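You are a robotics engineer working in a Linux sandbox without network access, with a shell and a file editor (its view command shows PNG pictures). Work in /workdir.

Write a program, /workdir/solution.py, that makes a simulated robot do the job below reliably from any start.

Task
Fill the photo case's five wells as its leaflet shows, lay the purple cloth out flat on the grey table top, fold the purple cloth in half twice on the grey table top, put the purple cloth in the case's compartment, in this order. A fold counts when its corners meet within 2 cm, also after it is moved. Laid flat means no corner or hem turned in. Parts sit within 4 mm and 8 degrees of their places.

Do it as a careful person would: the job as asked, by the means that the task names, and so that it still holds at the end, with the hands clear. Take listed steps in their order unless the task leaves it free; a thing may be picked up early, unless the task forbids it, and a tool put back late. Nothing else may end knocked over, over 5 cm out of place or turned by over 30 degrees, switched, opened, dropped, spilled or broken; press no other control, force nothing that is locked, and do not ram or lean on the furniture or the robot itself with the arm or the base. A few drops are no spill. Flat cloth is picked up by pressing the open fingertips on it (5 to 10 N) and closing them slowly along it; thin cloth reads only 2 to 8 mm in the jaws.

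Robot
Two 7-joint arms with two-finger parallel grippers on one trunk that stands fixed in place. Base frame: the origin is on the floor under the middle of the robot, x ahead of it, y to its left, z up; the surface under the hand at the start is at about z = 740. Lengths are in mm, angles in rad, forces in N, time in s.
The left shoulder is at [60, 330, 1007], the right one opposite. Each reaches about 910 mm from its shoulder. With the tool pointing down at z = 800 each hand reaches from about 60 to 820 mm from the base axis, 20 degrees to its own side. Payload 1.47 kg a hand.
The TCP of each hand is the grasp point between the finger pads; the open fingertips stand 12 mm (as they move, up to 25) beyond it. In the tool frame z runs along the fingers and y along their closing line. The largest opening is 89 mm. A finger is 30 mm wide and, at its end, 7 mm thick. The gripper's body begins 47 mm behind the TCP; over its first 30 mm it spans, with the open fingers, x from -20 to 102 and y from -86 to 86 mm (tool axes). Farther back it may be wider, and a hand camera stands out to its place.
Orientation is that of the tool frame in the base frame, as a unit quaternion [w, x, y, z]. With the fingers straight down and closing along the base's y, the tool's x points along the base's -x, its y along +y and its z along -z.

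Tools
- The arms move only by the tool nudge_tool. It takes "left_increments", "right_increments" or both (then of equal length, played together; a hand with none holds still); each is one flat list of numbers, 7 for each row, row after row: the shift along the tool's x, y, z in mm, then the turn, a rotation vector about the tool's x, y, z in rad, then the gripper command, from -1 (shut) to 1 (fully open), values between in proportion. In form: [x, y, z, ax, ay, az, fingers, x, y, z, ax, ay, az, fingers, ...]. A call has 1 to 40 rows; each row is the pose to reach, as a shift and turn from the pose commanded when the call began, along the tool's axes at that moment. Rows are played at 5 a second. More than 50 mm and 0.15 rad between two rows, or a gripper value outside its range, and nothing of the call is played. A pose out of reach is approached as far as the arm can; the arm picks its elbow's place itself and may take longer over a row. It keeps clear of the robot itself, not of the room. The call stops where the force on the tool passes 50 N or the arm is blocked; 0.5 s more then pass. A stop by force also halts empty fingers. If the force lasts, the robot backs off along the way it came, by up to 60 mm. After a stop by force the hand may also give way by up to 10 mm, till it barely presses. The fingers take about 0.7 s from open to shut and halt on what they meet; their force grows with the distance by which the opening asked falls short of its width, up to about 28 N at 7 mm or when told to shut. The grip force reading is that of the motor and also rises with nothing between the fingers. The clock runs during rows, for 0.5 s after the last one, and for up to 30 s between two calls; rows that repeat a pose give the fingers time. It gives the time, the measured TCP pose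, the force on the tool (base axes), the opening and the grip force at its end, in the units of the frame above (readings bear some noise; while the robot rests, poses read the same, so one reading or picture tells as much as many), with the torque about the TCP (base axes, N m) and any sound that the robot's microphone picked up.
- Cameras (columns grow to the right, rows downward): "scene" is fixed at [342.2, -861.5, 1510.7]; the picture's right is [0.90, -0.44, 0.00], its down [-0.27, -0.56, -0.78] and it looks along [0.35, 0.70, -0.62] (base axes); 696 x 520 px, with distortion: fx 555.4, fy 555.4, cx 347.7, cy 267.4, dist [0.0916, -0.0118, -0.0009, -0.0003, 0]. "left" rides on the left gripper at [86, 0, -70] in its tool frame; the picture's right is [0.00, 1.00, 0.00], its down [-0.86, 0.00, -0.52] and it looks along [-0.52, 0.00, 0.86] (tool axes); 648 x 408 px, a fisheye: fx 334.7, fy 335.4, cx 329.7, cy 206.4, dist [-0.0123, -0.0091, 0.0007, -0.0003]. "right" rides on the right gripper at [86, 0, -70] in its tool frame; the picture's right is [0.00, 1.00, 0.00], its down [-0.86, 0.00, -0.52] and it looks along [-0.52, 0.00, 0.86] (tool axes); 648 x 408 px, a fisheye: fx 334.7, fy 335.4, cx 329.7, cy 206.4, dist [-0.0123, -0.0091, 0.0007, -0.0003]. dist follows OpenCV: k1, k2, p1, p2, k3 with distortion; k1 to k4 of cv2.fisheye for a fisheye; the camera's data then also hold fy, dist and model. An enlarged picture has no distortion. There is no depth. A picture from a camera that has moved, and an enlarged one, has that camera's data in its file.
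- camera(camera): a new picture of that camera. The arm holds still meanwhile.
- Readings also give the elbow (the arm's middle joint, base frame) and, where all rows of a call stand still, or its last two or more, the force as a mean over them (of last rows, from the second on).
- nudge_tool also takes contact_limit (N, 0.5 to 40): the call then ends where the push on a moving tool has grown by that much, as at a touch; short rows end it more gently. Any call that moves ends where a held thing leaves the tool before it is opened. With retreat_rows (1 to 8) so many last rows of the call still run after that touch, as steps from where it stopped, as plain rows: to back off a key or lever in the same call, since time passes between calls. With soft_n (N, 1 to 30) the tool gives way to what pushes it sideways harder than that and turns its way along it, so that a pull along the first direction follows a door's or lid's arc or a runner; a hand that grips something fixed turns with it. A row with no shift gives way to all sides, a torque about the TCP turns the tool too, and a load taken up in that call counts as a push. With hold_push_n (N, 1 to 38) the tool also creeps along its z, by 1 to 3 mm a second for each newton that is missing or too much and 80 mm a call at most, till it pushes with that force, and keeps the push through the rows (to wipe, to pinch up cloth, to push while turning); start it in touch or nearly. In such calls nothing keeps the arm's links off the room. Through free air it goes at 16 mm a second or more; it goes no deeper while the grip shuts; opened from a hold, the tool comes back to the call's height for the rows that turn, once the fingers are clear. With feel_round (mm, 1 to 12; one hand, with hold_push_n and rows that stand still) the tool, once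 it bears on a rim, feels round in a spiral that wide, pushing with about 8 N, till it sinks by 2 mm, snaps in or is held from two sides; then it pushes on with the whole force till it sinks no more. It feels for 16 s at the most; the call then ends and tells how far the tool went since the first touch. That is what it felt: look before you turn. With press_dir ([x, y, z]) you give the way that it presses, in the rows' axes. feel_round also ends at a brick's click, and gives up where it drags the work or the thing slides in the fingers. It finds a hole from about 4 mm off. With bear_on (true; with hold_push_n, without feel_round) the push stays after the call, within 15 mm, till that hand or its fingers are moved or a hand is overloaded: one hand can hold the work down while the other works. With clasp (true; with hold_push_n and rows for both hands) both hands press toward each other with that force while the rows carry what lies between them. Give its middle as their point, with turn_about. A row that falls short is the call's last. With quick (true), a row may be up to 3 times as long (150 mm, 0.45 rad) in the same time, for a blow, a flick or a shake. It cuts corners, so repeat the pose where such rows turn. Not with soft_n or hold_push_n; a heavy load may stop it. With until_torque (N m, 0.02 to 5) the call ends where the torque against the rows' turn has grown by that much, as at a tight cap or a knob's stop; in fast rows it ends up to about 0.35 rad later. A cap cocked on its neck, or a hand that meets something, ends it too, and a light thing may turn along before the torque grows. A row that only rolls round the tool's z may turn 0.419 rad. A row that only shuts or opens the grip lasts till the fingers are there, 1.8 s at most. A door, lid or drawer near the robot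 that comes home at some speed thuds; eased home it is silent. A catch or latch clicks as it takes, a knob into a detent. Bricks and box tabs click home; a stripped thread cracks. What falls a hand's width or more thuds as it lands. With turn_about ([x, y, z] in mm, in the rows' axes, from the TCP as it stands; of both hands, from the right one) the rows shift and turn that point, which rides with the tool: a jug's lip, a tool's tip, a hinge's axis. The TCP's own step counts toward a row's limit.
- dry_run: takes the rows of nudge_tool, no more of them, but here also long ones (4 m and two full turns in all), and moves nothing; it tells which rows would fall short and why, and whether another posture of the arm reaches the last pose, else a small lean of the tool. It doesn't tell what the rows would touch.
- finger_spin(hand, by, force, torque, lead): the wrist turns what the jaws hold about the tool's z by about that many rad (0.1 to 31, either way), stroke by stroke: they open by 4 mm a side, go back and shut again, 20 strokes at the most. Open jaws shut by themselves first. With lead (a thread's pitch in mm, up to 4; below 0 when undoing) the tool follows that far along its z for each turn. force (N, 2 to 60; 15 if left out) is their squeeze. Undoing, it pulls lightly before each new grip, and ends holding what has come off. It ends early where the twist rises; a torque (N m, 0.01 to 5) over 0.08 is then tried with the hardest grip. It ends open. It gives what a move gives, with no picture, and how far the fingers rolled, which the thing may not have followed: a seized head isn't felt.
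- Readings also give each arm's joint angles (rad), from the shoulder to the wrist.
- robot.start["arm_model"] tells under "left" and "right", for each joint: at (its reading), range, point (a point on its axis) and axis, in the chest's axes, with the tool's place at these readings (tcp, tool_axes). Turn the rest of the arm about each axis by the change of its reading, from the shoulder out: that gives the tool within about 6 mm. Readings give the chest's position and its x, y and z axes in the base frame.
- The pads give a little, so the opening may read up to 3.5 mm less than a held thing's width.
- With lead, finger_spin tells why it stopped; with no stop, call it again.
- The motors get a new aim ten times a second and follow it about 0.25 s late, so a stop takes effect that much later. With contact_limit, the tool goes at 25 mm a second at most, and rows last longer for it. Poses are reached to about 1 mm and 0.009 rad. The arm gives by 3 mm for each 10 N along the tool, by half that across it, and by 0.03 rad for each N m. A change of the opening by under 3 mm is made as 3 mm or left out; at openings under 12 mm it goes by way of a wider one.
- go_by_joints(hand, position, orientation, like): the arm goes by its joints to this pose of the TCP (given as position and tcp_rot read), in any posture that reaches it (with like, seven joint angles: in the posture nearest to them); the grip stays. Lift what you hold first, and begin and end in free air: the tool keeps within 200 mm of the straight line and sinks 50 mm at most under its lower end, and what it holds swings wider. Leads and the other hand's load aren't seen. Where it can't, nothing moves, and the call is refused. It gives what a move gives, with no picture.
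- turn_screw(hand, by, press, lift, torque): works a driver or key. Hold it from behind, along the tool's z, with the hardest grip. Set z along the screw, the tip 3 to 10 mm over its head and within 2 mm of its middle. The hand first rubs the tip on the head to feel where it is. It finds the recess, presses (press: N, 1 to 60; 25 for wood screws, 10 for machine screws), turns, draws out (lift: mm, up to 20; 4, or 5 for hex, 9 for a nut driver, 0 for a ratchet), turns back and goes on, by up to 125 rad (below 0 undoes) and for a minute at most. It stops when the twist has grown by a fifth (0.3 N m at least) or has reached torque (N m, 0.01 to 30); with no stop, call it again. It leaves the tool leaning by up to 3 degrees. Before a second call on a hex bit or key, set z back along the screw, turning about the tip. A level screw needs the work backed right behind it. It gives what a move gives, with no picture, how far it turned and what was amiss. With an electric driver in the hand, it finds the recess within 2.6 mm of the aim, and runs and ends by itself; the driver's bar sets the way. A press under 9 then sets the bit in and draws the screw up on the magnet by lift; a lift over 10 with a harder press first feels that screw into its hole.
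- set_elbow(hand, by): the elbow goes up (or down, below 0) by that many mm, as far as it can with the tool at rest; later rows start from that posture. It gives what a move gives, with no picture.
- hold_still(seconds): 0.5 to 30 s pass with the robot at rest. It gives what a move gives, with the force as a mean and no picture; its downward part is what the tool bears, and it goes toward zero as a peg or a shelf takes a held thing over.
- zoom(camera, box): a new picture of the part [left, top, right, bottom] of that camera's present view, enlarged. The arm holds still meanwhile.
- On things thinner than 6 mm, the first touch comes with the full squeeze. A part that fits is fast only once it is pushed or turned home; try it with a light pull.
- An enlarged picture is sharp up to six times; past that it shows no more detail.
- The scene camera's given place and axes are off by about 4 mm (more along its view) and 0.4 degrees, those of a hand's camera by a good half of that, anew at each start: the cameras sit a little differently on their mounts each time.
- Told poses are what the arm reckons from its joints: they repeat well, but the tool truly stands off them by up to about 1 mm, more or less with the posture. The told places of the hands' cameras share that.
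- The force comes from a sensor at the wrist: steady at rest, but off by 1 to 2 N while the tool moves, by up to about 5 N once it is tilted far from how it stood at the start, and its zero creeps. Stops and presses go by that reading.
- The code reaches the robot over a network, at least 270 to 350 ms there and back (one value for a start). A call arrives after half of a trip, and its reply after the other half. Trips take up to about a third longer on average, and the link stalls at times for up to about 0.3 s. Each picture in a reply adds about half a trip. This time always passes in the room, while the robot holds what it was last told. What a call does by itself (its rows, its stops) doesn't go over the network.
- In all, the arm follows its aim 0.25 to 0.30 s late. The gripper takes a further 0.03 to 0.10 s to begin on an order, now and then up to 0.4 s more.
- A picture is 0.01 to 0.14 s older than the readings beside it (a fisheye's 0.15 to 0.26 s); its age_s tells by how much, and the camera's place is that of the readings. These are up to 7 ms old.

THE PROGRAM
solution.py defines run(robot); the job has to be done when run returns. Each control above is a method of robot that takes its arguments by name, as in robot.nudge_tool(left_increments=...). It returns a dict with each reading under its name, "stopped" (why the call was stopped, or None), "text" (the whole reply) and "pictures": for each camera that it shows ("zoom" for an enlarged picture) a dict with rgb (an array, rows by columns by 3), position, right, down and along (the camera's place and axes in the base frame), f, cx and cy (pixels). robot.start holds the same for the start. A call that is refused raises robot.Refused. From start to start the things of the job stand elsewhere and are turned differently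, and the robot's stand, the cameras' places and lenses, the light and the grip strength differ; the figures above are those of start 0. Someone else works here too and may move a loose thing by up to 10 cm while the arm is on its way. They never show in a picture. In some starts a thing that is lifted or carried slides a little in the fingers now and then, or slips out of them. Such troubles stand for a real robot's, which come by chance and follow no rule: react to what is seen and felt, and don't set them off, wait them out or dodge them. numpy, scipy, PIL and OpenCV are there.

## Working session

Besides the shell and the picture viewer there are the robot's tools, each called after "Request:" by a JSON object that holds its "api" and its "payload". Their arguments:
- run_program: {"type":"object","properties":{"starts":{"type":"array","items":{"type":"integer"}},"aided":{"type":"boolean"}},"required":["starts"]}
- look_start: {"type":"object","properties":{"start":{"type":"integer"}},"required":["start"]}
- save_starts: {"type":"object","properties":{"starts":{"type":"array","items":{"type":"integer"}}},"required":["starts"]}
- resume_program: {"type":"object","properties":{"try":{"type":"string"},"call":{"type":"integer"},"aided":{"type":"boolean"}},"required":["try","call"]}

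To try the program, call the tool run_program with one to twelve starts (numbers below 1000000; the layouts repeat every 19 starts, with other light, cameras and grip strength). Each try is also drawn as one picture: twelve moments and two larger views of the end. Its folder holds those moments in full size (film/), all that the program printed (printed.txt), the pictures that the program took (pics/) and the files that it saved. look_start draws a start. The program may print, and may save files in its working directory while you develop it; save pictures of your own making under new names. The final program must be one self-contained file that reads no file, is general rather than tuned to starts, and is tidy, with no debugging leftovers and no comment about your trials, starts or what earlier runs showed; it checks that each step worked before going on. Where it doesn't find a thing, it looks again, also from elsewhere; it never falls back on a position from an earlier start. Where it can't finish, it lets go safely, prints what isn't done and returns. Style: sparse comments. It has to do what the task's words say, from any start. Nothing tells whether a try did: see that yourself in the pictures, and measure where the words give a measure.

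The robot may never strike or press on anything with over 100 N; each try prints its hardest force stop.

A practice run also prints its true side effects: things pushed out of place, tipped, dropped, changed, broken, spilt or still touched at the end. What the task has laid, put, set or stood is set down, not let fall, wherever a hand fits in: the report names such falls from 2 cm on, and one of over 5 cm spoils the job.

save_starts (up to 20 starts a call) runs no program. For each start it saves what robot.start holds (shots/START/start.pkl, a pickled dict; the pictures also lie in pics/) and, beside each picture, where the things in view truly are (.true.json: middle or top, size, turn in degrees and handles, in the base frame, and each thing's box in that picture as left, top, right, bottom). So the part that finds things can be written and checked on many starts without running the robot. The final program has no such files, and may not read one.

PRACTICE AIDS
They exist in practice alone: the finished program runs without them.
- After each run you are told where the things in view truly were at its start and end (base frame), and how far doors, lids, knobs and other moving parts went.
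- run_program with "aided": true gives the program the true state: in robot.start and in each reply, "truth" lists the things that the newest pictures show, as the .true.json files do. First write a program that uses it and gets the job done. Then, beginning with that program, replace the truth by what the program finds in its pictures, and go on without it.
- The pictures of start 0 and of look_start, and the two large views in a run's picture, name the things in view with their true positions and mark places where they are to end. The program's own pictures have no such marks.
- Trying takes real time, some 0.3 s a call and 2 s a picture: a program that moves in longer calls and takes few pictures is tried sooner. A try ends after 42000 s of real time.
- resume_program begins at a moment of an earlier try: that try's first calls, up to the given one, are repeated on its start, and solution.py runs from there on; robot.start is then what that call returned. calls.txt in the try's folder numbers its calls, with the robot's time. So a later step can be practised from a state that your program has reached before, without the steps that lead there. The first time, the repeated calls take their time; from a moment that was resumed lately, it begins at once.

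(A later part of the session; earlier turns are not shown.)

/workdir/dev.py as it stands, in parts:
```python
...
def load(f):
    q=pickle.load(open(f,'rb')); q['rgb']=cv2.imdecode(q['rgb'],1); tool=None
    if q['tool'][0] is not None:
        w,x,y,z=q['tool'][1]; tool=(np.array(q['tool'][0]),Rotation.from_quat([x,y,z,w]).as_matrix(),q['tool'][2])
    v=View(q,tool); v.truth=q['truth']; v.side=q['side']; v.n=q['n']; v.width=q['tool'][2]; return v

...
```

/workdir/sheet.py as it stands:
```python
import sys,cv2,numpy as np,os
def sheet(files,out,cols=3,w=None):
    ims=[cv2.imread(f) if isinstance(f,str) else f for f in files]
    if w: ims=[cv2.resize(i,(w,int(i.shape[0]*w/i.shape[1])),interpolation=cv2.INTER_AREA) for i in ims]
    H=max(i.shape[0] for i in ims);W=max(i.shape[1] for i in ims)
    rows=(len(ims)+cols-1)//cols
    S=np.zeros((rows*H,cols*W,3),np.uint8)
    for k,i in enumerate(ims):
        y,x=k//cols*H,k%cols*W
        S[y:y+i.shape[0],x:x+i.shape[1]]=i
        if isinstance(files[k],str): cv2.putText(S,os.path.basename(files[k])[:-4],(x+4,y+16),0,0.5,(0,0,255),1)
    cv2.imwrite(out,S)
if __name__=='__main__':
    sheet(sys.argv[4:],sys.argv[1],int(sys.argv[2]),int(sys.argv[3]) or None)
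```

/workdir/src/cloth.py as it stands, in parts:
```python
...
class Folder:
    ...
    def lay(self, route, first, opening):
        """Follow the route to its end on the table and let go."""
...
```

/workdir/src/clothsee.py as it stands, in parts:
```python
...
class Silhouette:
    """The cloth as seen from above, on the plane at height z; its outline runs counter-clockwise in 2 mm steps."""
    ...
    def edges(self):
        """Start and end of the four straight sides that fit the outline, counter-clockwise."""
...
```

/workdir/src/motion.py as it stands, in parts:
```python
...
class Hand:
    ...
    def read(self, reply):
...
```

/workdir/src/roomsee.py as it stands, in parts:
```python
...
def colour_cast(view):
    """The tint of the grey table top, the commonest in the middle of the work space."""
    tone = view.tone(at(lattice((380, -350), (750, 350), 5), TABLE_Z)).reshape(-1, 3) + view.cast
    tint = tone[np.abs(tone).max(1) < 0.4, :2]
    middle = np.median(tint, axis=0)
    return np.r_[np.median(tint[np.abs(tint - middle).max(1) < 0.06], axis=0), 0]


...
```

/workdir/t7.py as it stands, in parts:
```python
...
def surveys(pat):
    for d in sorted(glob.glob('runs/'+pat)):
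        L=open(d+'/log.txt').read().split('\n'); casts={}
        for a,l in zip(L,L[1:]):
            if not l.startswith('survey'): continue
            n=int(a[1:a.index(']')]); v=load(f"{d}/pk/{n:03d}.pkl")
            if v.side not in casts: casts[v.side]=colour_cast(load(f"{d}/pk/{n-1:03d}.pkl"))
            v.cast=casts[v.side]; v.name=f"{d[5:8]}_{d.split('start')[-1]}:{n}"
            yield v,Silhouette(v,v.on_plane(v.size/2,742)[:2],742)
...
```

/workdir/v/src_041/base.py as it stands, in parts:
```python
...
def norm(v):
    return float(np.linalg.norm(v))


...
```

```bash
cd /workdir && cat dev.py && cat surveys.py && cat folds.py
```

```text
"""helpers for experiments"""
import sys,time,pickle,os,json
for _f in open('/workdir/src/ORDER').read().split(): exec(compile(open(f'/workdir/src/{_f}.py').read(),_f+'.py','exec'))
class Spy:
    """logs calls; keeps the truth if there is one"""
    def __init__(s,api):
        Spy.me=s; s._a=api; s.start=dict(api.start); s.Refused=api.Refused; s.n=0; s.truth={}; s.pics=[]; s.state=s.start
        s.no=int(os.getcwd().split('start')[-1]); s0=f'/workdir/v/start{s.no}.pkl'
        if s.start.get('t')==0: pickle.dump(s.start,open(s0,'wb'))
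        else:
            s0=pickle.load(open(s0,'rb')); s.start['arm_model']=s0['arm_model']; s.start['pictures']=s0['pictures']
        s.log=open('log.txt','w',buffering=1); s._t(s.start); s.t0=time.time()
        if 'left_position' not in s.start: s.start.update({k:v for k,v in s.hold_still(seconds=0.5).items() if k!='pictures'})
    def _t(s,r):
        for t in r.get('truth') or []: s.truth[t['name']]=t
    def say(s,*a): print(*a,file=s.log)
    def __getattr__(s,name):
        def call(**kw):
            if time.time()-s.t0>getattr(Spy,'cap',9e9): Spy.cap=9e9; raise GiveUp('CAP')
            t=time.time(); r=getattr(s._a,name)(**kw); s.n+=1; s._t(r)
            opts={k:(len(v)//7 if k.endswith('increments') else np.round(v).tolist() if k=='box' else v) for k,v in kw.items()}
            line=f"[{s.n}] {name} {opts} real={time.time()-t:.1f}/{time.time()-s.t0:.0f}".replace('_increments','').replace("'",'').replace('nudge_tool ','')
            if 'left_position' in r:
                s.state=r
                line+=f" t={r['t']}"
                for h in ('left','right'):
                    if h+'_increments' in kw or kw.get('hand')==h: line+=f" {h[0].upper()}{r[h+'_position']} F{r[h+'_ft_force']} w{r[h+'_width']} q{np.round(r[h+'_joint angles'],1).tolist()}".replace(', ',',')
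                extra=[l for l in r['text'].split('\n') if not l.startswith(('left_','right_','t:','chest','left joints','right joints'))]
                if extra: line+=' !! '+str(extra)[:170]
            elif name=='dry_run': line+=r['text']
            for c,p in r.get('pictures',{}).items():
                side=kw.get('camera'); q=dict(p); q['rgb']=cv2.imencode('.png',p['rgb'])[1]
                q.update(n=s.n,side=side,truth=dict(s.truth),tool=[s.state.get(f'{side}_{k}') for k in ('position','tcp_rot','width')])
                os.makedirs('pk',exist_ok=True); pickle.dump(q,open(f'pk/{s.n:03d}.pkl','wb'))
            s.say(line)
            return r
        return call
    def cloth(s):
        t=s.truth.get('purple cloth')
        if t: s.say('   true',np.int32(t['own_corners']).tolist(),t['lies_open'],t['top_z'],'d',[round(norm(np.subtract(t['own_corners'][i],t['own_corners'][j]))) for i,j in ((0,1),(1,2),(2,3),(3,0),(0,2),(1,3))]); return np.array(t['own_corners'])
def cam_pose(cam_at,yaw,pitch):
    R=tool_axes(yaw,pitch); return np.array(cam_at,float)-R@CAMERA_IN_TOOL,R
def load(f):
    q=pickle.load(open(f,'rb')); q['rgb']=cv2.imdecode(q['rgb'],1); tool=None
    if q['tool'][0] is not None:
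        w,x,y,z=q['tool'][1]; tool=(np.array(q['tool'][0]),Rotation.from_quat([x,y,z,w]).as_matrix(),q['tool'][2])
    v=View(q,tool); v.truth=q['truth']; v.side=q['side']; v.n=q['n']; v.width=q['tool'][2]; return v

def say(*a): print(*[np.round(x,1).tolist() if isinstance(x,(np.ndarray,float)) else x for x in a],file=Spy.me.log if hasattr(Spy,'me') else sys.stdout)
class TrueRoom:
    def __init__(s,x):
        sys.path.insert(0,'/workdir'); T={}
        for c in ['scene','left','right']:
            for t in json.load(open(f'/workdir/shots/{x.no%19}/pics/000_{c}.true.json'))['things']: T[t['name']]=t
        s.table=Box(T['grey table top']['top'],0,787,910); c=T['orange photo case']; s.case=Box(c['centre'],c['yaw']+90,336,216,766); s.cloth=np.array(T['purple cloth']['centre'][:2])
import glob
def views(d): return [load(f) for f in sorted(glob.glob(d+'/pk/*.pkl'))]
"""surveys.py RUNGLOB size [first last]: one row per start"""
exec(open('dev.py').read())
rows=[]; S=int(sys.argv[2]); sl=slice(*map(int,sys.argv[3:5])) if len(sys.argv)>4 else slice(int(sys.argv[3]),None) if len(sys.argv)>3 else slice(None)
for d in sorted(sum((glob.glob(f'runs/{g}') for g in sys.argv[1].split(',')),[]),key=lambda d:(d[5:8],int(d.split('start')[-1]))):
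    ims=[]; L=open(d+'/log.txt').read().split('\n')
    for a,l in zip(L,L[1:]):
        if not l.startswith('survey'): continue
        v=load(f"{d}/pk/{int(a[1:a.index(']')]):03d}.pkl")
        c=v.on_plane(v.size/2,742)[:2]; r=max(norm(v.on_plane(v.size*[0,.5],742)[:2]-c),150)
        g=np.linspace(r,-r,2*S); P=at(np.dstack(np.meshgrid(c[0]+g,c[1]+g,indexing='ij')),742)
        im=cv2.remap(v.rgb[:,:,::-1].copy(),np.float32(v.project(P)),None,cv2.INTER_LINEAR); im=np.uint8(255*(im/255)**0.8)
        if 'purple cloth' in v.truth:
            for q in v.truth['purple cloth']['own_corners']: cv2.circle(im,(int(S-(q[1]-c[1])/r*S),int(S-(q[0]-c[0])/r*S)),4,(0,255,0),-1)
        im=cv2.resize(im,(S,S),interpolation=cv2.INTER_AREA); cv2.putText(im,f"{d.split('start')[-1]}:{v.n}",(2,12),0,.45,(0,0,255),1); ims.append(im)
    rows.append(ims[sl])
n=max(map(len,rows)); rows=[r+[np.zeros((S,S,3),np.uint8)]*(n-len(r)) for r in rows]
cv2.imwrite('v/a.png',np.hstack([np.vstack(r) for r in rows]) if len(rows)>n else np.vstack([np.hstack(r) for r in rows]))
"""folds.py RUNGLOB : one line per fold/stow attempt"""
import sys,glob,re,numpy as np
for d in sorted(sum((glob.glob('runs/'+g) for g in sys.argv[1].split(',')),[])):
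    L=open(d+'/log.txt').read().split('\n'); n=0; cur=None; out=[]; rounds=0
    for l in L:
        if l.startswith('['):
            n=int(l[1:l.index(']')])
            if cur is not None and '!!' in l and 'as was asked' not in l and 'stopped' in l: cur.append('!'+('left' if 'left the tool' in l else l[l.index('stopped'):][:70]))
            if cur is not None and ('set_elbow' in l or 'go_by' in l): cur.append('E')
        elif l.startswith('PHASE'):
            if cur: out.append(' '.join(cur))
            k={'fold the cloth':'F1','fold the cloth again':'  F2','put the cloth in the compartment':'    ST'}.get(l[6:])
            cur=[f'{k}@{n}'+(f' r{rounds}' if k=='F1' else '')] if k else None; rounds=0
        elif l.startswith('survey') and cur is None: rounds+=1
        elif l.startswith(('STOPPED','END','Trace')): 
            if cur: out.append(' '.join(cur))
            cur=None; out.append(l+(f' r{rounds}' if rounds else ''))
        elif cur is not None:
            s=l.strip().replace('.0,',',').replace('.0]',']').replace(', ',',').replace("'",'')
            if s.startswith('way'): cur.append(re.sub(r' \[\[.*','',s[4:]) if len(sys.argv)>2 else s.split()[1])
            elif s.startswith(('pinched','w ','scooped')): cur.append(s[0]+s.split()[1])
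            elif s.startswith('stow'): cur.append(' '.join(s.split()[1:4]))
            elif s.startswith('true'): true=s
            elif s.startswith('survey'): cur.append(f'>{n}'); sv=1
            elif s.startswith(('oblong','inside')): cur.append(re.sub(r'\.\d+','',s).replace('oblong ','o'))
            if s.startswith('true') and cur[-1].startswith('>'): cur.append('d'+s.split(' d ')[1]+' top'+s.split()[3][:3])
    if cur: out.append(' '.join(cur))
    print('==',d[5:]); print('\n'.join(out))
```

```bash
cd /workdir && grep -v '^\[.*left:\|^\[.*right:' runs/042_start59/log.txt | cut -c1-170 | head -70; ls runs/042_start59/pk runs/043_start59/pk; cat pk.py
```

```text
   true [[410, 264, 743], [408, 267, 744], [406, -76, 741], [409, -76, 741]] 0.51 753.0 d [4, 343, 3, 340, 340, 343]
[5] zoom {camera: left, box: [194.0, 127.0, 466.0, 395.0]} real=4.7/55
(8, 20, 8) w 16.9 F 8.5 z 0.9 dy [-18.0, -18.0, 17.0, 13.0] back [-9.0, -9.0, 5.0, 1.0] x [-3.0, -4.0, -7.0, -3.0] z [3.0, 5.0, 1.0, 1.0]
[11] zoom {camera: left, box: [194.0, 127.0, 466.0, 395.0]} real=4.4/150
(8, 20, 20) w 18.0 F 21.7 z 0.2 dy [-24.0, -25.0, 13.0, 12.0] back [-24.0, -29.0, 27.0, 16.0] x [-13.0, -15.0, -25.0, -13.0] z [3.0, 3.0, 1.0, 1.0]
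[17] zoom {camera: left, box: [194.0, 127.0, 466.0, 395.0]} real=3.7/305
(8, 20, 3) w 16.9 F 2.5 z 0.8 dy [-15.0, -12.0, 17.0, 14.0] back [-5.0, -1.0, 5.0, 4.0] x [-6.0, -6.0, -25.0, -12.0] z [3.0, 4.0, 1.0, 1.0]
[23] zoom {camera: left, box: [194.0, 127.0, 466.0, 395.0]} real=3.3/379
(2, 20, 8) w 17.6 F 9.2 z 0.6 dy [-14.0, -13.0, 15.0, 13.0] back [-1.0, 0.0, 5.0, 5.0] x [-4.0, -3.0, -26.0, -15.0] z [3.0, 5.0, 1.0, 1.0]
[29] zoom {camera: left, box: [194.0, 127.0, 466.0, 395.0]} real=3.5/442
(-1, 20, 8) w 17.6 F 5.9 z -0.6 dy [-2.0, -2.0, 14.0, 12.0] back [-2.0, -2.0, -1.0, -1.0] x [-4.0, -3.0, -24.0, -12.0] z [3.0, 5.0, 1.0, 1.0]
[35] zoom {camera: left, box: [194.0, 127.0, 466.0, 395.0]} real=3.1/500
(6, 0, 8) w 18.0 F 8.3 z 1.2 dy [-16.0, -18.0, 16.0, 14.0] back [-1.0, -3.0, 0.0, -2.0] x [-5.0, -3.0, -25.0, -12.0] z [4.0, 5.0, 1.0, 1.0]
[41] zoom {camera: left, box: [194.0, 127.0, 466.0, 395.0]} real=3.5/569
(6, 0, 20) w 18.0 F 19.8 z 1.0 dy [-22.0, -24.0, 14.0, 13.0] back [-27.0, -33.0, 30.0, 27.0] x [-15.0, -13.0, -35.0, -24.0] z [4.0, 4.0, 1.0, 1.0]
[47] zoom {camera: left, box: [194.0, 127.0, 466.0, 395.0]} real=3.4/698
(-8, 0, 8) w 17.6 F 9.3 z 1.2 dy [-17.0, -18.0, 17.0, 17.0] back [-2.0, -2.0, 0.0, 0.0] x [-16.0, -16.0, -36.0, -24.0] z [4.0, 4.0, 1.0, 1.0]
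[53] zoom {camera: left, box: [194.0, 127.0, 466.0, 395.0]} real=4.1/774
(-8, 0, 20) w 18.4 F 20.1 z 0.4 dy [-28.0, -29.0, 19.0, 17.0] back [-26.0, -27.0, 27.0, 24.0] x [-26.0, -25.0, -45.0, -33.0] z [4.0, 4.0, 1.0, 1.0]
[59] zoom {camera: left, box: [194.0, 127.0, 466.0, 395.0]} real=4.9/914
(21, 20, 8) w 17.6 F 9.5 z 0.3 dy [-23.0, -22.0, 20.0, 20.0] back [-4.0, -2.0, 3.0, 3.0] x [-26.0, -26.0, -46.0, -36.0] z [3.0, 3.0, 1.0, 1.0]
[65] zoom {camera: left, box: [194.0, 127.0, 466.0, 395.0]} real=4.5/997
(21, 20, 20) w 18.7 F 21.2 z -1.2 dy [-37.0, -39.0, 21.0, 24.0] back [-31.0, -31.0, 18.0, 21.0] x [-30.0, -29.0, -45.0, -37.0] z [2.0, 3.0, 1.0, 1.0]
runs/042_start59/pk:
005.pkl
011.pkl
017.pkl
023.pkl
029.pkl
035.pkl
041.pkl
047.pkl
053.pkl
059.pkl
065.pkl

runs/043_start59/pk:
006.pkl
008.pkl
010.pkl
012.pkl
014.pkl
016.pkl
018.pkl
020.pkl
"""pk.py run cols width [n...]  -> v/a.png"""
import sys,glob,pickle,cv2
from sheet import sheet
d=sorted(glob.glob(f'runs/{sys.argv[1]}*'))[-1]
ns=[]
for a in sys.argv[4:]:
    ns+=list(range(int(a.split('-')[0]),int(a.split('-')[1])+1)) if '-' in a else [int(a)]
ims=[]
for f in sorted(glob.glob(d+'/pk/*.pkl')):
    if ns and int(f.split('/')[-1][:-4]) not in ns: continue
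    q=pickle.load(open(f,'rb'))
    im=cv2.imdecode(q['rgb'],1)[:,:,::-1].copy(); cv2.putText(im,f"{q['n']} {q['side']}",(5,28),0,1,(0,0,255),2); ims.append(im)
sheet(ims,'v/a.png',int(sys.argv[2]),int(sys.argv[3]) or None); print(d,len(ims))
```

```bash
cd /workdir && for s in 73:248:268 75:219:237 77:197:214 77:314:332 83:259:279 70:395:411; do IFS=: read a b c <<< "$s"; echo "== $a"; ./lx 047_start$a $b $c 330 | grep -A3 'hold_push' | sed 's/q\[[^]]*\]//g' | cut -c1-300; done
```

```text
== 73
[256] {right: 17,left: 17,hold_push_n: 8} t=602 L[441,227,766] F[-0.5,-0.8,1.4] w2  R[440,102,766] F[0.5,-0.1,1.3] w4.3  !! ['stopped in row 15 (right hand): the held thing left the tool; the commanded pose is now the measured one']
[257] {right: 3,left: 3,hold_push_n: 8} t=604 L[442,227,766] F[-1.6,-0.1,8] w2  R[441,104,766] F[0.4,-1.3,7.7] w3.3 
  pinched [3.3,2]
   true [[287,253,741],[594,242,742],[608,233,741],[280,245,741]] 0.46 764 d [307,17,328,11,322,314]
[258] {right: 2,left: 2} t=605 L[438,229,777] F[-0.1,-2,0.2] w2  R[439,100,775] F[0.8,1,0] w3.3 
== 75
[226] {left: 17,right: 17,hold_push_n: 8} t=510 L[467,118,768] F[0.1,-0.5,7.3] w2.6  R[597,116,768] F[-1.8,-0.4,9.5] w3.2 
  pinched [2.6,3.2]
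   true [[455,272,741],[450,270,744],[459,-38,743],[458,-28,741]] 0.45 764 d [6,308,10,300,310,298]
[227] {left: 2,right: 2} t=512 L[463,121,778] F[0.1,-0.2,0.6] w1.9  R[595,112,773] F[0.1,-0.1,-0.4] w3.2 
== 77
[203] {left: 17,right: 17,hold_push_n: 8} t=457 L[616,73,768] F[-0.8,0.4,0.8] w3.3  R[480,78,770] F[0.1,-0.1,1] w2.9  !! ['stopped in row 15 (right hand): the held thing left the tool; the commanded pose is now the measured one']
[204] {left: 3,right: 3,hold_push_n: 8} t=459 L[616,73,768] F[-2.4,1.1,9] w3.3  R[481,80,769] F[-1.1,-0.8,7.9] w2 
  pinched [3.3,2]
   true [[487,230,741],[470,-75,742],[466,-72,741],[487,231,744]] 0.45 765 d [305,5,304,3,303,306]
[205] {left: 2,right: 2} t=460 L[613,76,777] F[-0.7,0.2,0.2] w3.3  R[476,75,779] F[0.4,0.1,0.6] w2 
== 77
[321] {left: 17,right: 17,hold_push_n: 8} t=780 L[483,73,769] F[1.3,0,7.3] w2  R[616,75,766] F[-2.3,-0.8,9.3] w2 
  pinched [2,2]
   true [[466,226,741],[481,195,764],[473,-68,746],[483,-85,743]] 0.44 764 d [41,264,20,311,294,281]
[322] {left: 2,right: 2} t=782 L[478,75,779] F[1,-0.5,-0.3] w2  R[613,73,774] F[-0.9,0.4,0] w2 
== 83
[268] {right: 17,left: 17,hold_push_n: 8} t=602 L[391,238,766] F[-1.4,0,9.4] w1.9  R[455,130,767] F[0,0.8,8] w1.9 
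  pinched [1.9,1.9]
   true [[513,333,745],[255,178,755],[244,169,741],[529,326,744]] 0.46 761 d [301,20,325,17,315,312]
[269] {right: 2,left: 2} t=604 L[388,239,777] F[0.2,-0.6,0] w1.9  R[453,125,775] F[-0.2,1.2,0.2] w1.9 
== 70
[401] {left: 17,right: 17,hold_push_n: 8} t=899 L[510,149,767] F[-0.3,0.1,8.4] w3.2  R[381,189,769] F[-0.6,-0.5,9.3] w3.6 
  pinched [3.2,3.6]
   true [[417,338,741],[414,335,745],[333,47,742],[332,45,741]] 0.45 761 d [6,299,2,305,303,301]
[402] {left: 2,right: 2} t=901 L[506,151,778] F[0.5,0.1,-0.1] w3.2  R[377,186,778] F[0,0.1,0.3] w3.6 
```

```bash
cd /workdir && python3 pk.py 043_start59 4 380
```

```text
runs/043_start59 8
```

View /workdir/v/a.png

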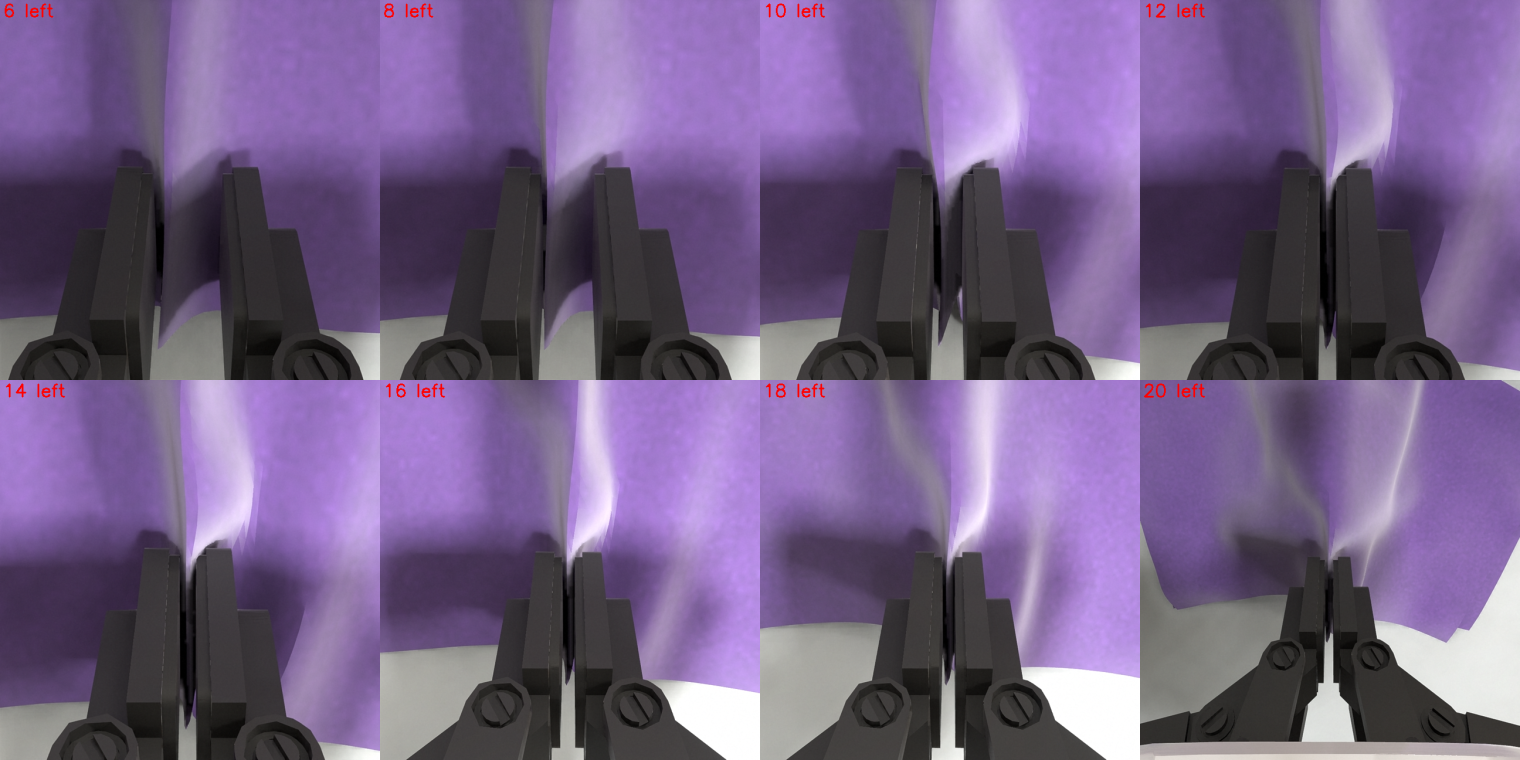

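```bash
cd /workdir && python3 surveys.py '047_start69,047_start71,047_start80,047_start74' 215 2 11
```

```text
(no output)
```

View /workdir/v/a.png

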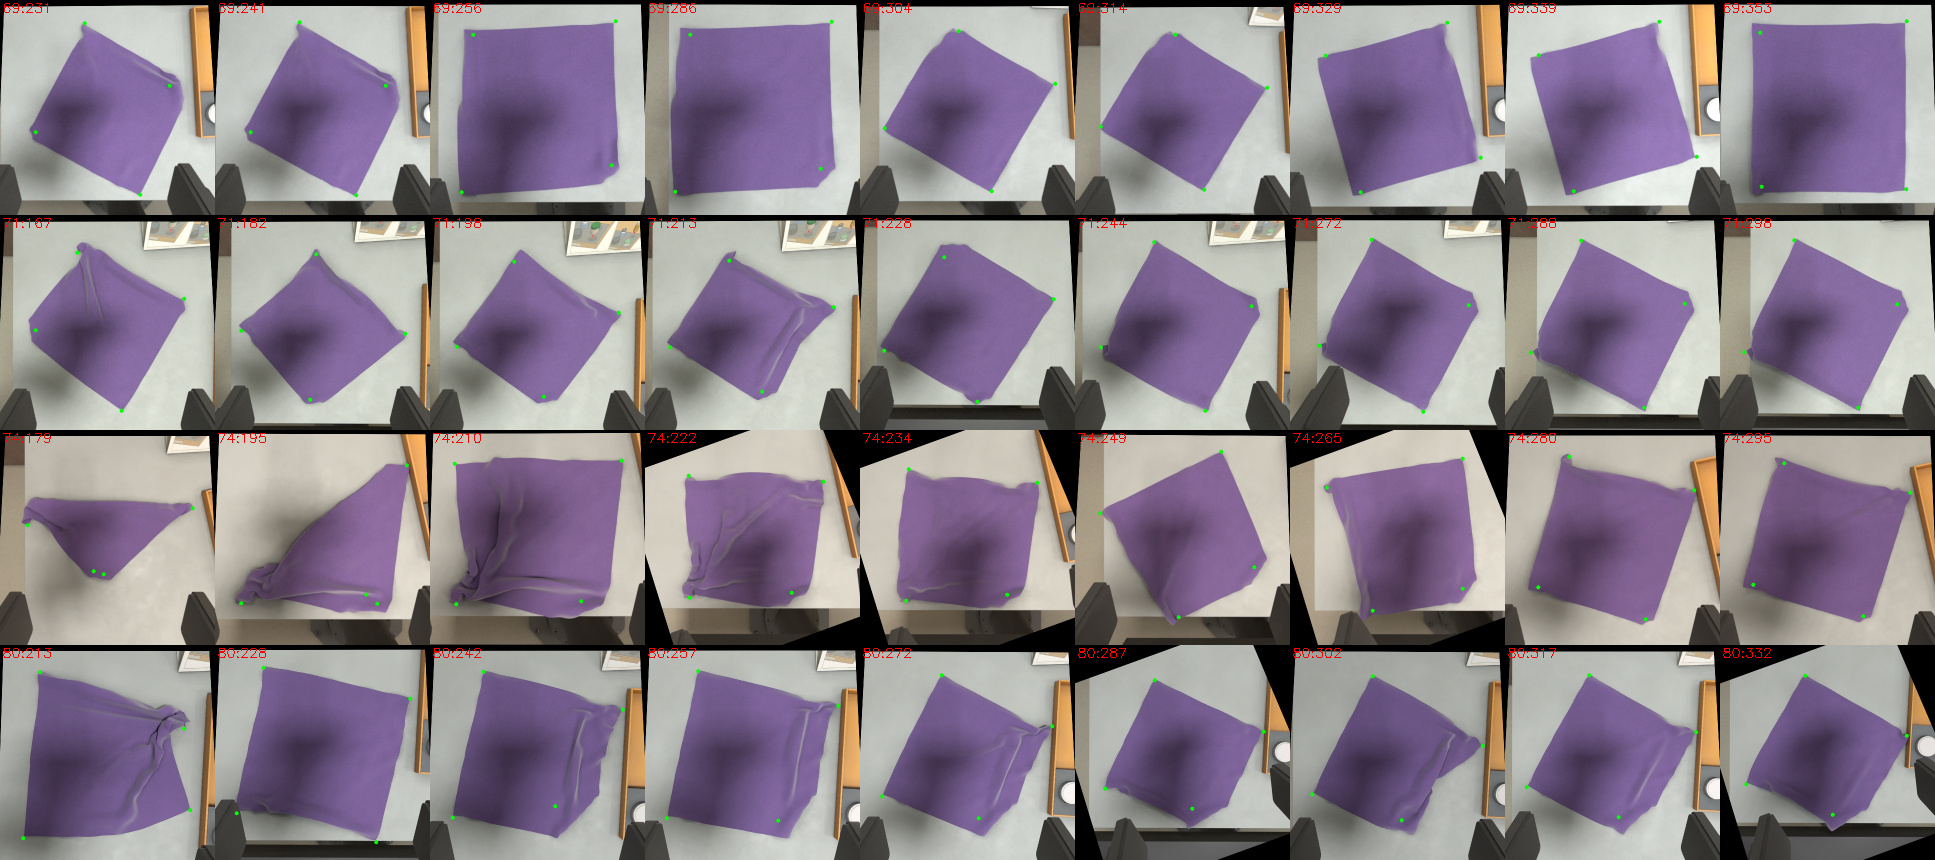

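```bash
cd /workdir && for s in 80:228:275 71:298:340; do IFS=: read a b c <<< "$s"; echo "== $a"; ./lx 047_start$a $b $c 330 | grep -B2 '^   true' | grep -v '^--\|zoom\|survey' | sed 's/q\[[^]]*\]//g; s/F\[[^]]*\]//g' | cut -c1-150; done
```

```text
== 80
   true [[267,363,741],[595,302,743],[525,-28,743],[202,49,741]] 0.92 762 d [334,337,332,321,468,467]
[231] {right: 9,left: 9,hold_push_n: 8} t=488 L[573,254,765]  w2.4  R[522,29,765]  w3.2 
  pinched [3.2,2.4]
   true [[285,369,741],[603,289,743],[533,-10,755],[223,43,741]] 0.89 757 d [328,307,315,332,453,453]
[233] {right: 16,left: 16} t=493 L[309,334,1087]  w2.4  R[249,115,1086]  w2.4 
  w [2.4,2.4]
   true [[312,361,750],[343,362,1066],[251,70,1069],[274,130,772]] 0.14 1078 d [318,306,304,235,436,381]
[234] {right: 18,left: 18} t=497 L[661,242,800]  w2.4  R[601,13,802]  w2.4 
  w [2.4,2.4]
   true [[375,347,741],[689,280,775],[601,-33,778],[409,115,741]] 0.77 793 d [323,325,245,234,444,327]
   true [[405,344,741],[739,272,741],[652,-46,741],[431,108,741]] 0.87 761 d [342,330,269,237,462,349]
[245] {right: 9,left: 9,hold_push_n: 8} t=532 L[713,225,766]  w4.8  R[647,5.1,765]  w2.8 
  pinched [2.8,4.8]
   true [[430,351,741],[746,258,746],[642,-45,761],[439,107,741]] 0.81 766 d [329,321,254,244,450,342]
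[247] {right: 20,left: 20} t=539 L[308,331,1089]  w2  R[248,113,1086]  w2.4 
  w [2.4,2]
   true [[303,364,752],[336,367,1072],[230,67,1082],[229,127,795]] 0.14 1087 d [322,318,293,252,450,382]
[248] {right: 30,left: 30,contact_limit: 3} t=540 L[310,339,1088]  w2  R[246,106,1086]  w2.4  !! ["stopped in row 4 (left hand): touch
  span 237 [2.4,2]
   true [[303,353,752],[338,375,1071],[227,60,1082],[214,120,797]] 0.12 1087 d [322,334,292,253,448,394]
[249] {right: 19,left: 19} t=546 L[661,245,800]  w2  R[600,13,800]  w2.4 
  w [2.4,2]
   true [[374,349,741],[687,283,781],[582,-33,796],[377,100,741]] 0.78 801 d [322,333,250,249,438,362]
   true [[405,346,741],[742,274,741],[662,-47,743],[399,91,741]] 0.9 762 d [345,331,297,255,470,389]
[260] {right: 9,left: 9,hold_push_n: 8} t=578 L[716,228,765]  w2.4  R[655,13,765]  w4.1 
  pinched [4.1,2.4]
   true [[431,351,741],[747,262,746],[653,-43,767],[421,89,741]] 0.83 768 d [328,320,268,262,453,369]
[262] {right: 20,left: 20} t=584 L[308,329,1088]  w2.4  R[250,119,1087]  w2.4 
  w [2.4,2.4]
   true [[298,362,749],[339,364,1067],[267,72,1087],[256,118,792]] 0.14 1089 d [321,301,299,251,446,378]
[263] {right: 31,left: 31,contact_limit: 3} t=586 L[310,337,1088]  w2.4  R[249,112,1088]  w2.4  !! ["stopped in row 4 (left hand): touch
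  span 229 [2.4,2.4]
   true [[306,348,749],[339,373,1065],[266,65,1088],[234,116,794]] 0.11 1089 d [319,317,300,247,443,388]
[264] {right: 22,left: 22} t=592 L[630,227,801]  w2.4  R[515,25,800]  w2.4 
  w [2.4,2.4]
   true [[381,402,741],[667,256,777],[517,-26,799],[323,161,741]] 0.76 802 d [323,320,276,248,453,359]
   true [[405,387,741],[715,234,741],[584,-49,741],[348,139,741]] 0.88 764 d [346,312,302,254,471,379]
[275] {left: 9,right: 9,hold_push_n: 8} t=623 L[407,331,766]  w2.4  R[338,169,765]  w6 
  pinched [2.4,6]
   true [[419,359,767],[695,262,741],[573,-45,741],[338,143,740]] 0.84 776 d [294,330,301,232,433,376]
== 71
   true [[221,111,741],[365,409,740],[658,278,746],[491,10,741]] 0.93 758 d [331,321,316,288,468,418]
[301] {right: 9,left: 9,hold_push_n: 8} t=764 L[623,236,765]  w2  R[523,45,766]  w6.1 
  pinched [6.1,2]
   true [[221,112,741],[389,401,741],[655,277,749],[509,15,752]] 0.88 775 d [334,294,300,304,464,404]
[303] {right: 18,left: 18} t=770 L[310,366,1086]  w2  R[204,181,1087]  w2 
  w [2,2]
   true [[172,107,777],[308,406,758],[344,407,1069],[193,152,1067]] 0.13 1086 d [329,313,296,294,453,416]
[304] {right: 32,left: 32,contact_limit: 3} t=772 L[312,369,1085]  w2  R[202,177,1087]  w2  !! ["stopped in row 3 (right hand): touch
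  span 217 [2,2]
   true [[193,93,773],[337,391,756],[345,412,1067],[193,148,1066]] 0.08 1085 d [331,312,305,298,460,419]
[305] {right: 19,left: 19} t=777 L[628,186,801]  w2  R[519,-3.2,800]  w2 
  w [2,2]
   true [[241,66,741],[385,308,741],[662,227,784],[509,-33,780]] 0.85 799 d [282,292,302,288,453,365]
   true [[247,64,741],[413,295,741],[713,200,745],[545,-65,741]] 0.96 765 d [284,315,314,325,485,383]
[319] {left: 4} t=804 L[542,-87,833]  w8.8 
[320] camera {camera: left}
   true [[249,55,741],[416,286,741],[716,195,745],[538,-68,741]] 0.98 756 d [285,314,318,314,488,374]
   true [[249,55,741],[416,286,741],[716,195,745],[538,-68,741]] 0.98 756 d [285,314,318,314,488,374]
[326] {right: 9,left: 9,hold_push_n: 8} t=827 L[679,155,765]  w2  R[574,-35,765]  w2.4 
  pinched [2.4,2]
   true [[271,46,741],[436,277,741],[720,185,744],[561,-62,742]] 0.89 768 d [284,299,294,309,470,361]
[328] {right: 20,left: 20} t=833 L[311,368,1086]  w2  R[206,183,1087]  w2.4 
  w [2.4,2]
   true [[175,109,764],[348,367,758],[350,403,1065],[194,160,1061]] 0.09 1089 d [311,309,289,302,456,398]
[329] {right: 32,left: 32,contact_limit: 3} t=835 L[313,372,1086]  w2  R[204,179,1087]  w2.4  !! ["stopped in row 3 (right hand): touch
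  span 217 [2.4,2]
   true [[165,114,761],[344,383,756],[352,406,1064],[193,156,1061]] 0.08 1090 d [323,309,296,304,460,409]
[330] {right: 19,left: 19} t=840 L[628,185,800]  w2  R[520,-2.2,802]  w2.4 
  w [2.4,2]
   true [[221,78,741],[387,310,741],[668,218,778],[508,-24,776]] 0.88 805 d [285,298,290,307,470,357]
   true [[247,66,741],[414,298,741],[716,197,741],[539,-49,741]] 0.97 761 d [286,318,303,314,487,369]
```

```bash
cd /workdir
cat > corners.py <<'E'
"""corners.py RUNGLOB: per spread round, each true corner's miss from the fitted corner before > after; * = pinched"""
exec(open('dev.py').read())
import re
for d in sorted(sum((glob.glob(f'runs/{g}') for g in sys.argv[1].split(',')),[])):
    L=open(d+'/log.txt').read().split('\n'); before=None; lead=None; out=[]; tag=''; cast=None
    for a,l,nx in zip(L,L[1:],L[2:]):
        if l.startswith('  neat'): lead=None; tag=' '.join(l.split()[1:]).replace('True','T').replace('False','F').replace(' ','')
        if l.startswith('  w ') and lead is None and nx.startswith('   true'):
            lead=np.array(eval(nx[8:nx.index(']]')+2]))[:,2]>950
        if not l.startswith('survey') or not nx.startswith('   true'): continue
        share=float(l.split(']')[1].split()[0]); C=np.array(eval(nx[8:nx.index(']]')+2]),float); n=int(a[1:a.index(']')]); now=None
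        if share>80:
            v=load(f"{d}/pk/{n:03d}.pkl"); v.cast=colour_cast(v); s=Silhouette(v,C[:,:2].mean(0),742)
            now=[f"{np.linalg.norm(s.edges[:,0]-c[:2],axis=1).min():.0f}{'^' if c[2]>743 else ''}" for c in C]
            if tag and lead is not None and lead.sum()==2:
                f=lambda k:' '.join(f"{i}:{before[i] if before else '-'}>{now[i]}" for i in range(4) if lead[i]==k)
                out.append(f"@{n} {tag} {share:.0f}% L[{f(True)}] T[{f(False)}]")
        before=now; tag=''
    print('==',d[5:]); print('\n'.join(out))
E
python3 corners.py '047*'
```

```text
== 047_start69
@231 F 95% L[0:->9^ 1:->57] T[2:->7 3:->28]
@256 T 97% L[2:7>16 3:27>19^] T[0:9^>8 1:58>41]
@304 T 100% L[0:9>6 3:27^>32] T[1:46>5 2:14>11]
@329 T 95% L[0:7>13 1:5>7] T[2:10>19 3:36>26]
@353 T 93% L[2:20>23 3:27>21^] T[0:15>6 1:5>6]
@370 T 92% L[2:23>39 3:21^>36^] T[0:6>6 1:6>5]
@388 T 96% L[0:6>5 1:5>15] T[2:39>13 3:36^>8]
== 047_start70
@336 T 96% L[1:->7 2:->8] T[0:->7 3:->1]
@350 T 93% L[0:7>6 3:1>81^] T[1:7>3^ 2:8>4]
@365 T 98% L[1:3^>11 2:4>2] T[0:6>7 3:81^>4]
== 047_start71
@167 F 86% L[0:->37 1:->16] T[2:->7^ 3:->45]
@182 T 88% L[1:16>3 2:7^>11] T[0:37>10 3:45>35]
@198 T 86% L[1:3>28 2:11>13] T[0:10>11 3:35>42]
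@228 T 92% L[0:->16 3:->25] T[1:->58 2:->3]
@244 T 98% L[2:3>5^ 3:25>35] T[0:16>6 1:58>26]
@288 T 95% L[0:3>5 1:20>3] T[2:3^>5^ 3:41>41]
@313 T 98% L[2:5^>7^ 3:45>32] T[0:4>1 1:2>55]
@338 T 98% L[2:3^>3 3:46>47] T[0:1>1 1:56>55]
== 047_start72

== 047_start73
@171 F 92% L[0:->5 3:->41^] T[1:->7 2:->12]
@185 T 100% L[1:7>6 2:12>13^] T[0:5>5 3:41^>5^]
@209 T 101% L[1:1>9 2:11^>17] T[0:6>4 3:5^>2^]
@322 F 98% L[0:->14^ 3:->17^] T[1:->3^ 2:->6^]
== 047_start74
@249 T 90% L[0:24>30 1:16>12] T[2:14>4 3:47>46^]
@265 T 85% L[0:30>20^ 1:12>21^] T[2:4>4^ 3:46^>43^]
@280 T 87% L[1:21^>22^ 2:4^>9] T[0:20^>26 3:43^>23]
@295 T 85% L[1:22^>21 2:9>7] T[0:26>26 3:23>24]
@311 T 83% L[1:21>38 2:7>7^] T[0:26>15 3:24>32]
== 047_start75
@165 F 85% L[1:->20^ 2:->3] T[0:->18^ 3:->12]
@180 T 100% L[0:18^>1^ 3:12>17] T[1:20^>7 2:3>8]
@322 T 97% L[2:->5 3:->7^] T[0:->9 1:->33]
== 047_start77
@168 T 99% L[2:->3 3:->6] T[0:->5 1:->3]
@266 T 95% L[0:->3 1:->15^] T[2:->12 3:->4^]
== 047_start80
@228 T 93% L[0:->21 3:->16] T[1:->9 2:->2]
@242 T 88% L[1:9>9 2:2>4] T[0:21>6 3:16>90]
@257 T 90% L[1:9>5 2:4>6] T[0:6>5 3:90>62]
@272 T 88% L[1:5>5 2:6>22] T[0:5>5 3:62>62]
@287 T 92% L[0:5>18^ 3:62>77] T[1:5>3 2:22>5]
@302 T 82% L[1:3>9 2:5>20] T[0:18^>2 3:77>41]
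@317 T 92% L[1:9>4 2:20>14] T[0:2>2 3:41>60]
@332 T 93% L[0:2>21 3:60>62] T[1:4>4 2:14>16^]
== 047_start81
@250 F 92% L[0:->26 3:->46] T[1:->16 2:->6^]
@264 T 93% L[1:16>37 2:6^>5] T[0:26>16^ 3:46>33]
@279 T 95% L[0:16^>10^ 3:33>33] T[1:37>45 2:5>6^]
@313 T 96% L[0:6^>11 1:45>24] T[2:6^>2^ 3:32>37]
== 047_start83
@193 F 84% L[1:->17^ 2:->63] T[0:->8 3:->7]
@207 T 99% L[0:8>3^ 3:7>15^] T[1:17^>16^ 2:63>7^]
@332 F 101% L[2:->4 3:->5] T[0:->5^ 1:->8^]
== 047_start85
@218 F 92% L[0:->6 1:->34] T[2:->6 3:->24^]
@239 T 96% L[2:6>11 3:24^>8^] T[0:6>7^ 1:34>21]
@265 T 98% L[2:6>9^ 3:13^>8^] T[0:8^>5^ 1:20>21]
@294 T 98% L[2:5^>10 3:11^>9^] T[0:6^>4^ 1:20>20]
```

```bash
cd /workdir && cat v/x_cloth.py; cat build.py ed.py; ./lx 047_start72 60 120 200 | grep -v '^\[.*right: \|^\[.*zoom' | cut -c1-170 | head -50
```

```text
def _work(self):
    x=Spy.me; room=self.room; folder=self.folder
    if x.start.get('t')==0: room.survey()
    else:
        T=TrueRoom(x); room.table,room.case=T.table,T.case; room.cloth=x.cloth()[:,:2].mean(0)
    self.done=1
    self.packer.make_room()
    self.fold_and_stow(self.lay_flat(folder.survey()))
Job.work=_work
"""build.py [dev]: dev = thin loader of a frozen copy with logging; else the final file"""
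import sys,re,time
src=''.join(open(f'/workdir/src/{f}.py').read() for f in open('/workdir/src/ORDER').read().split())
if sys.argv[1:]:
    spy=open('/workdir/dev.py').read(); spy=spy[spy.index('class Spy'):]
    out=src+'\nimport sys,time,pickle,os,json\n'+spy
    for f in sys.argv[2:]: out+=open(f).read()
else:
    lines=[l for l in src.split('\n') if not re.match(r'\s*(say\(|Spy\.me)',l) and not l.endswith('# dev')]
    out='\n'.join(lines)
compile(out,'solution.py','exec'); open('/workdir/solution.py','w').write(out); print(len(out.split('\n')),'lines')
def sub(f,a,b,n=1):
    f=f if '/' in f else f'/workdir/src/{f}.py'
    s=open(f).read(); assert a in s,(f,a); open(f,'w').write(s.replace(a,b) if n==0 else s.replace(a,b,n))
def cut(f,a,b,new):
    """replace from a up to (not including) b; b None = end"""
    f=f if '/' in f else f'/workdir/src/{f}.py'
    s=open(f).read(); i=s.index(a); j=len(s) if b is None else s.index(b,i+1); open(f,'w').write(s[:i]+new+s[j:])
  inspect macro lens [592,-170,771] 10 69 [594,-167,771]
  seated? macro lens [0.6,-2.4,0.5] 10 69
[65] camera {camera: right}
  spotted macro lens [([340,-359],46),([187,-49],40),([606,-107],50),([540,-145],38)]
  spotted ball head [([337,-360],44),([413,-359],14),([580,-174],31)]
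  spotted putty pot [([435,-331],77)]
  spotted lens spray [([400,-386],58)]
  inspect macro lens [328,-367,767] 62 15 [594,-167,771]
  inspect macro lens [181,-24,739] 103 30 [594,-167,771]
[75] camera {camera: right}
  spotted macro lens [([189,-142],45),([185,159],38),([589,-173],51),([532,-152],34)]
  spotted ball head [([625,-516],33),([345,-360],25),([571,-179],30)]
  spotted putty pot [([436,-331],79)]
  spotted lens spray [([402,-386],55)]
  inspect macro lens [188,-102,762] 117 20 [594,-167,771]
  inspect macro lens [202,140,743] 84 25 [594,-167,771]
[85] camera {camera: right}
  spotted macro lens [([76,-416],44),([609,-103],48),([639,-536],22),([337,-352],27)]
  spotted ball head [([336,-365],47),([630,-517],32),([410,-354],12)]
  spotted putty pot [([432,-330],74)]
  spotted lens spray [([396,-388],65)]
  inspect macro lens [112,-407,745] 113 16 [594,-167,771]
  inspect macro lens [615,-105,785] 11 20 [594,-167,771]
[95] camera {camera: right}
  spotted macro lens [([545,-521],46),([536,-144],37),([604,-106],49),([560,-78],21)]
  spotted ball head [([335,-363],26),([578,-175],28)]
  spotted putty pot [([434,-331],80)]
  spotted lens spray [([398,-386],63)]
  inspect macro lens [553,-535,767] 107 18 [594,-167,771]
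  inspect macro lens [556,-154,784] 85 18 [594,-167,771]
[105] camera {camera: right}
  spotted macro lens [([633,-527],36),([193,-52],42),([609,-107],45),([538,-150],36)]
  spotted ball head [([337,-358],44),([640,-537],43),([635,-536],43),([581,-174],28)]
  spotted putty pot [([434,-331],78)]
  spotted lens spray [([398,-386],56)]
  inspect macro lens [646,-535,749] 92 20 [594,-167,771]
  inspect macro lens [187,-20,761] 105 19 [594,-167,771]
[115] set_elbow {hand: right,by: 778682723496593} t=224 R[399,-275,1126] F[-0.4,-0.1,0.2] w88 q[-0.3,-0.4,0.4,2,-0.1,1.6,1.7]
[116] camera {camera: right}
  spotted macro lens [([588,-175],51),([189,-145],45),([185,152],38),([544,-141],31)]
  spotted ball head [([625,-518],32),([345,-360],18),([584,-179],31)]
  spotted putty pot [([436,-333],80)]
  spotted lens spray [([400,-388],51)]
STOPPED the macro lens was not found
END 0 227
```

```bash
cd /workdir && sed -n '/^def refine_part/,$p' src/partsee.py
```

```text
def refine_part(views, part, reaches=(6, 4, 2.5, 1.5, 1), slack=(20, 20, 20, 10, 10), sunk=0.0):
    """The part fitted to the edges in the pictures; its score is the share of its edges that was seen."""
    for reach in reaches:
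        tilts = part.frame(part.centre + [1.0, 0.37, 0.21])[:2]
        edges = {view: (*part.visible_edges(view.origin, sunk), part.frame(view.origin)) for view in views}

        def swing(values):
            return Rotation.from_rotvec(np.radians(values[3:]) @ tilts).as_matrix()

        def outline(values, view):
            points, outward, frame = edges[view]
            return part.centre + values[:3] + (points - UP * part.kind.height / 2) @ frame @ swing(values).T, outward @ frame

        values, seen = fit_edges(views, outline, np.zeros(5), (reach,), any_step, slack)
        part = Part(part.kind, part.centre + values[:3], swing(values) @ part.axis, seen)
    return part


def locate_part(views, kind, guess, reach, ground):
    """The best fit near the guess, upright or toppled."""
    best = Part(kind, guess, UP)
    for axes in ([UP], TOPPLED):
        for view in views:
            match = match_part(view, kind, guess, reach, ground, axes)
            if match.score > 0.1:
                best = max(best, refine_part(views, match), key=lambda part: part.score)
            if best.score > 0.72:
                return best
    return best
```

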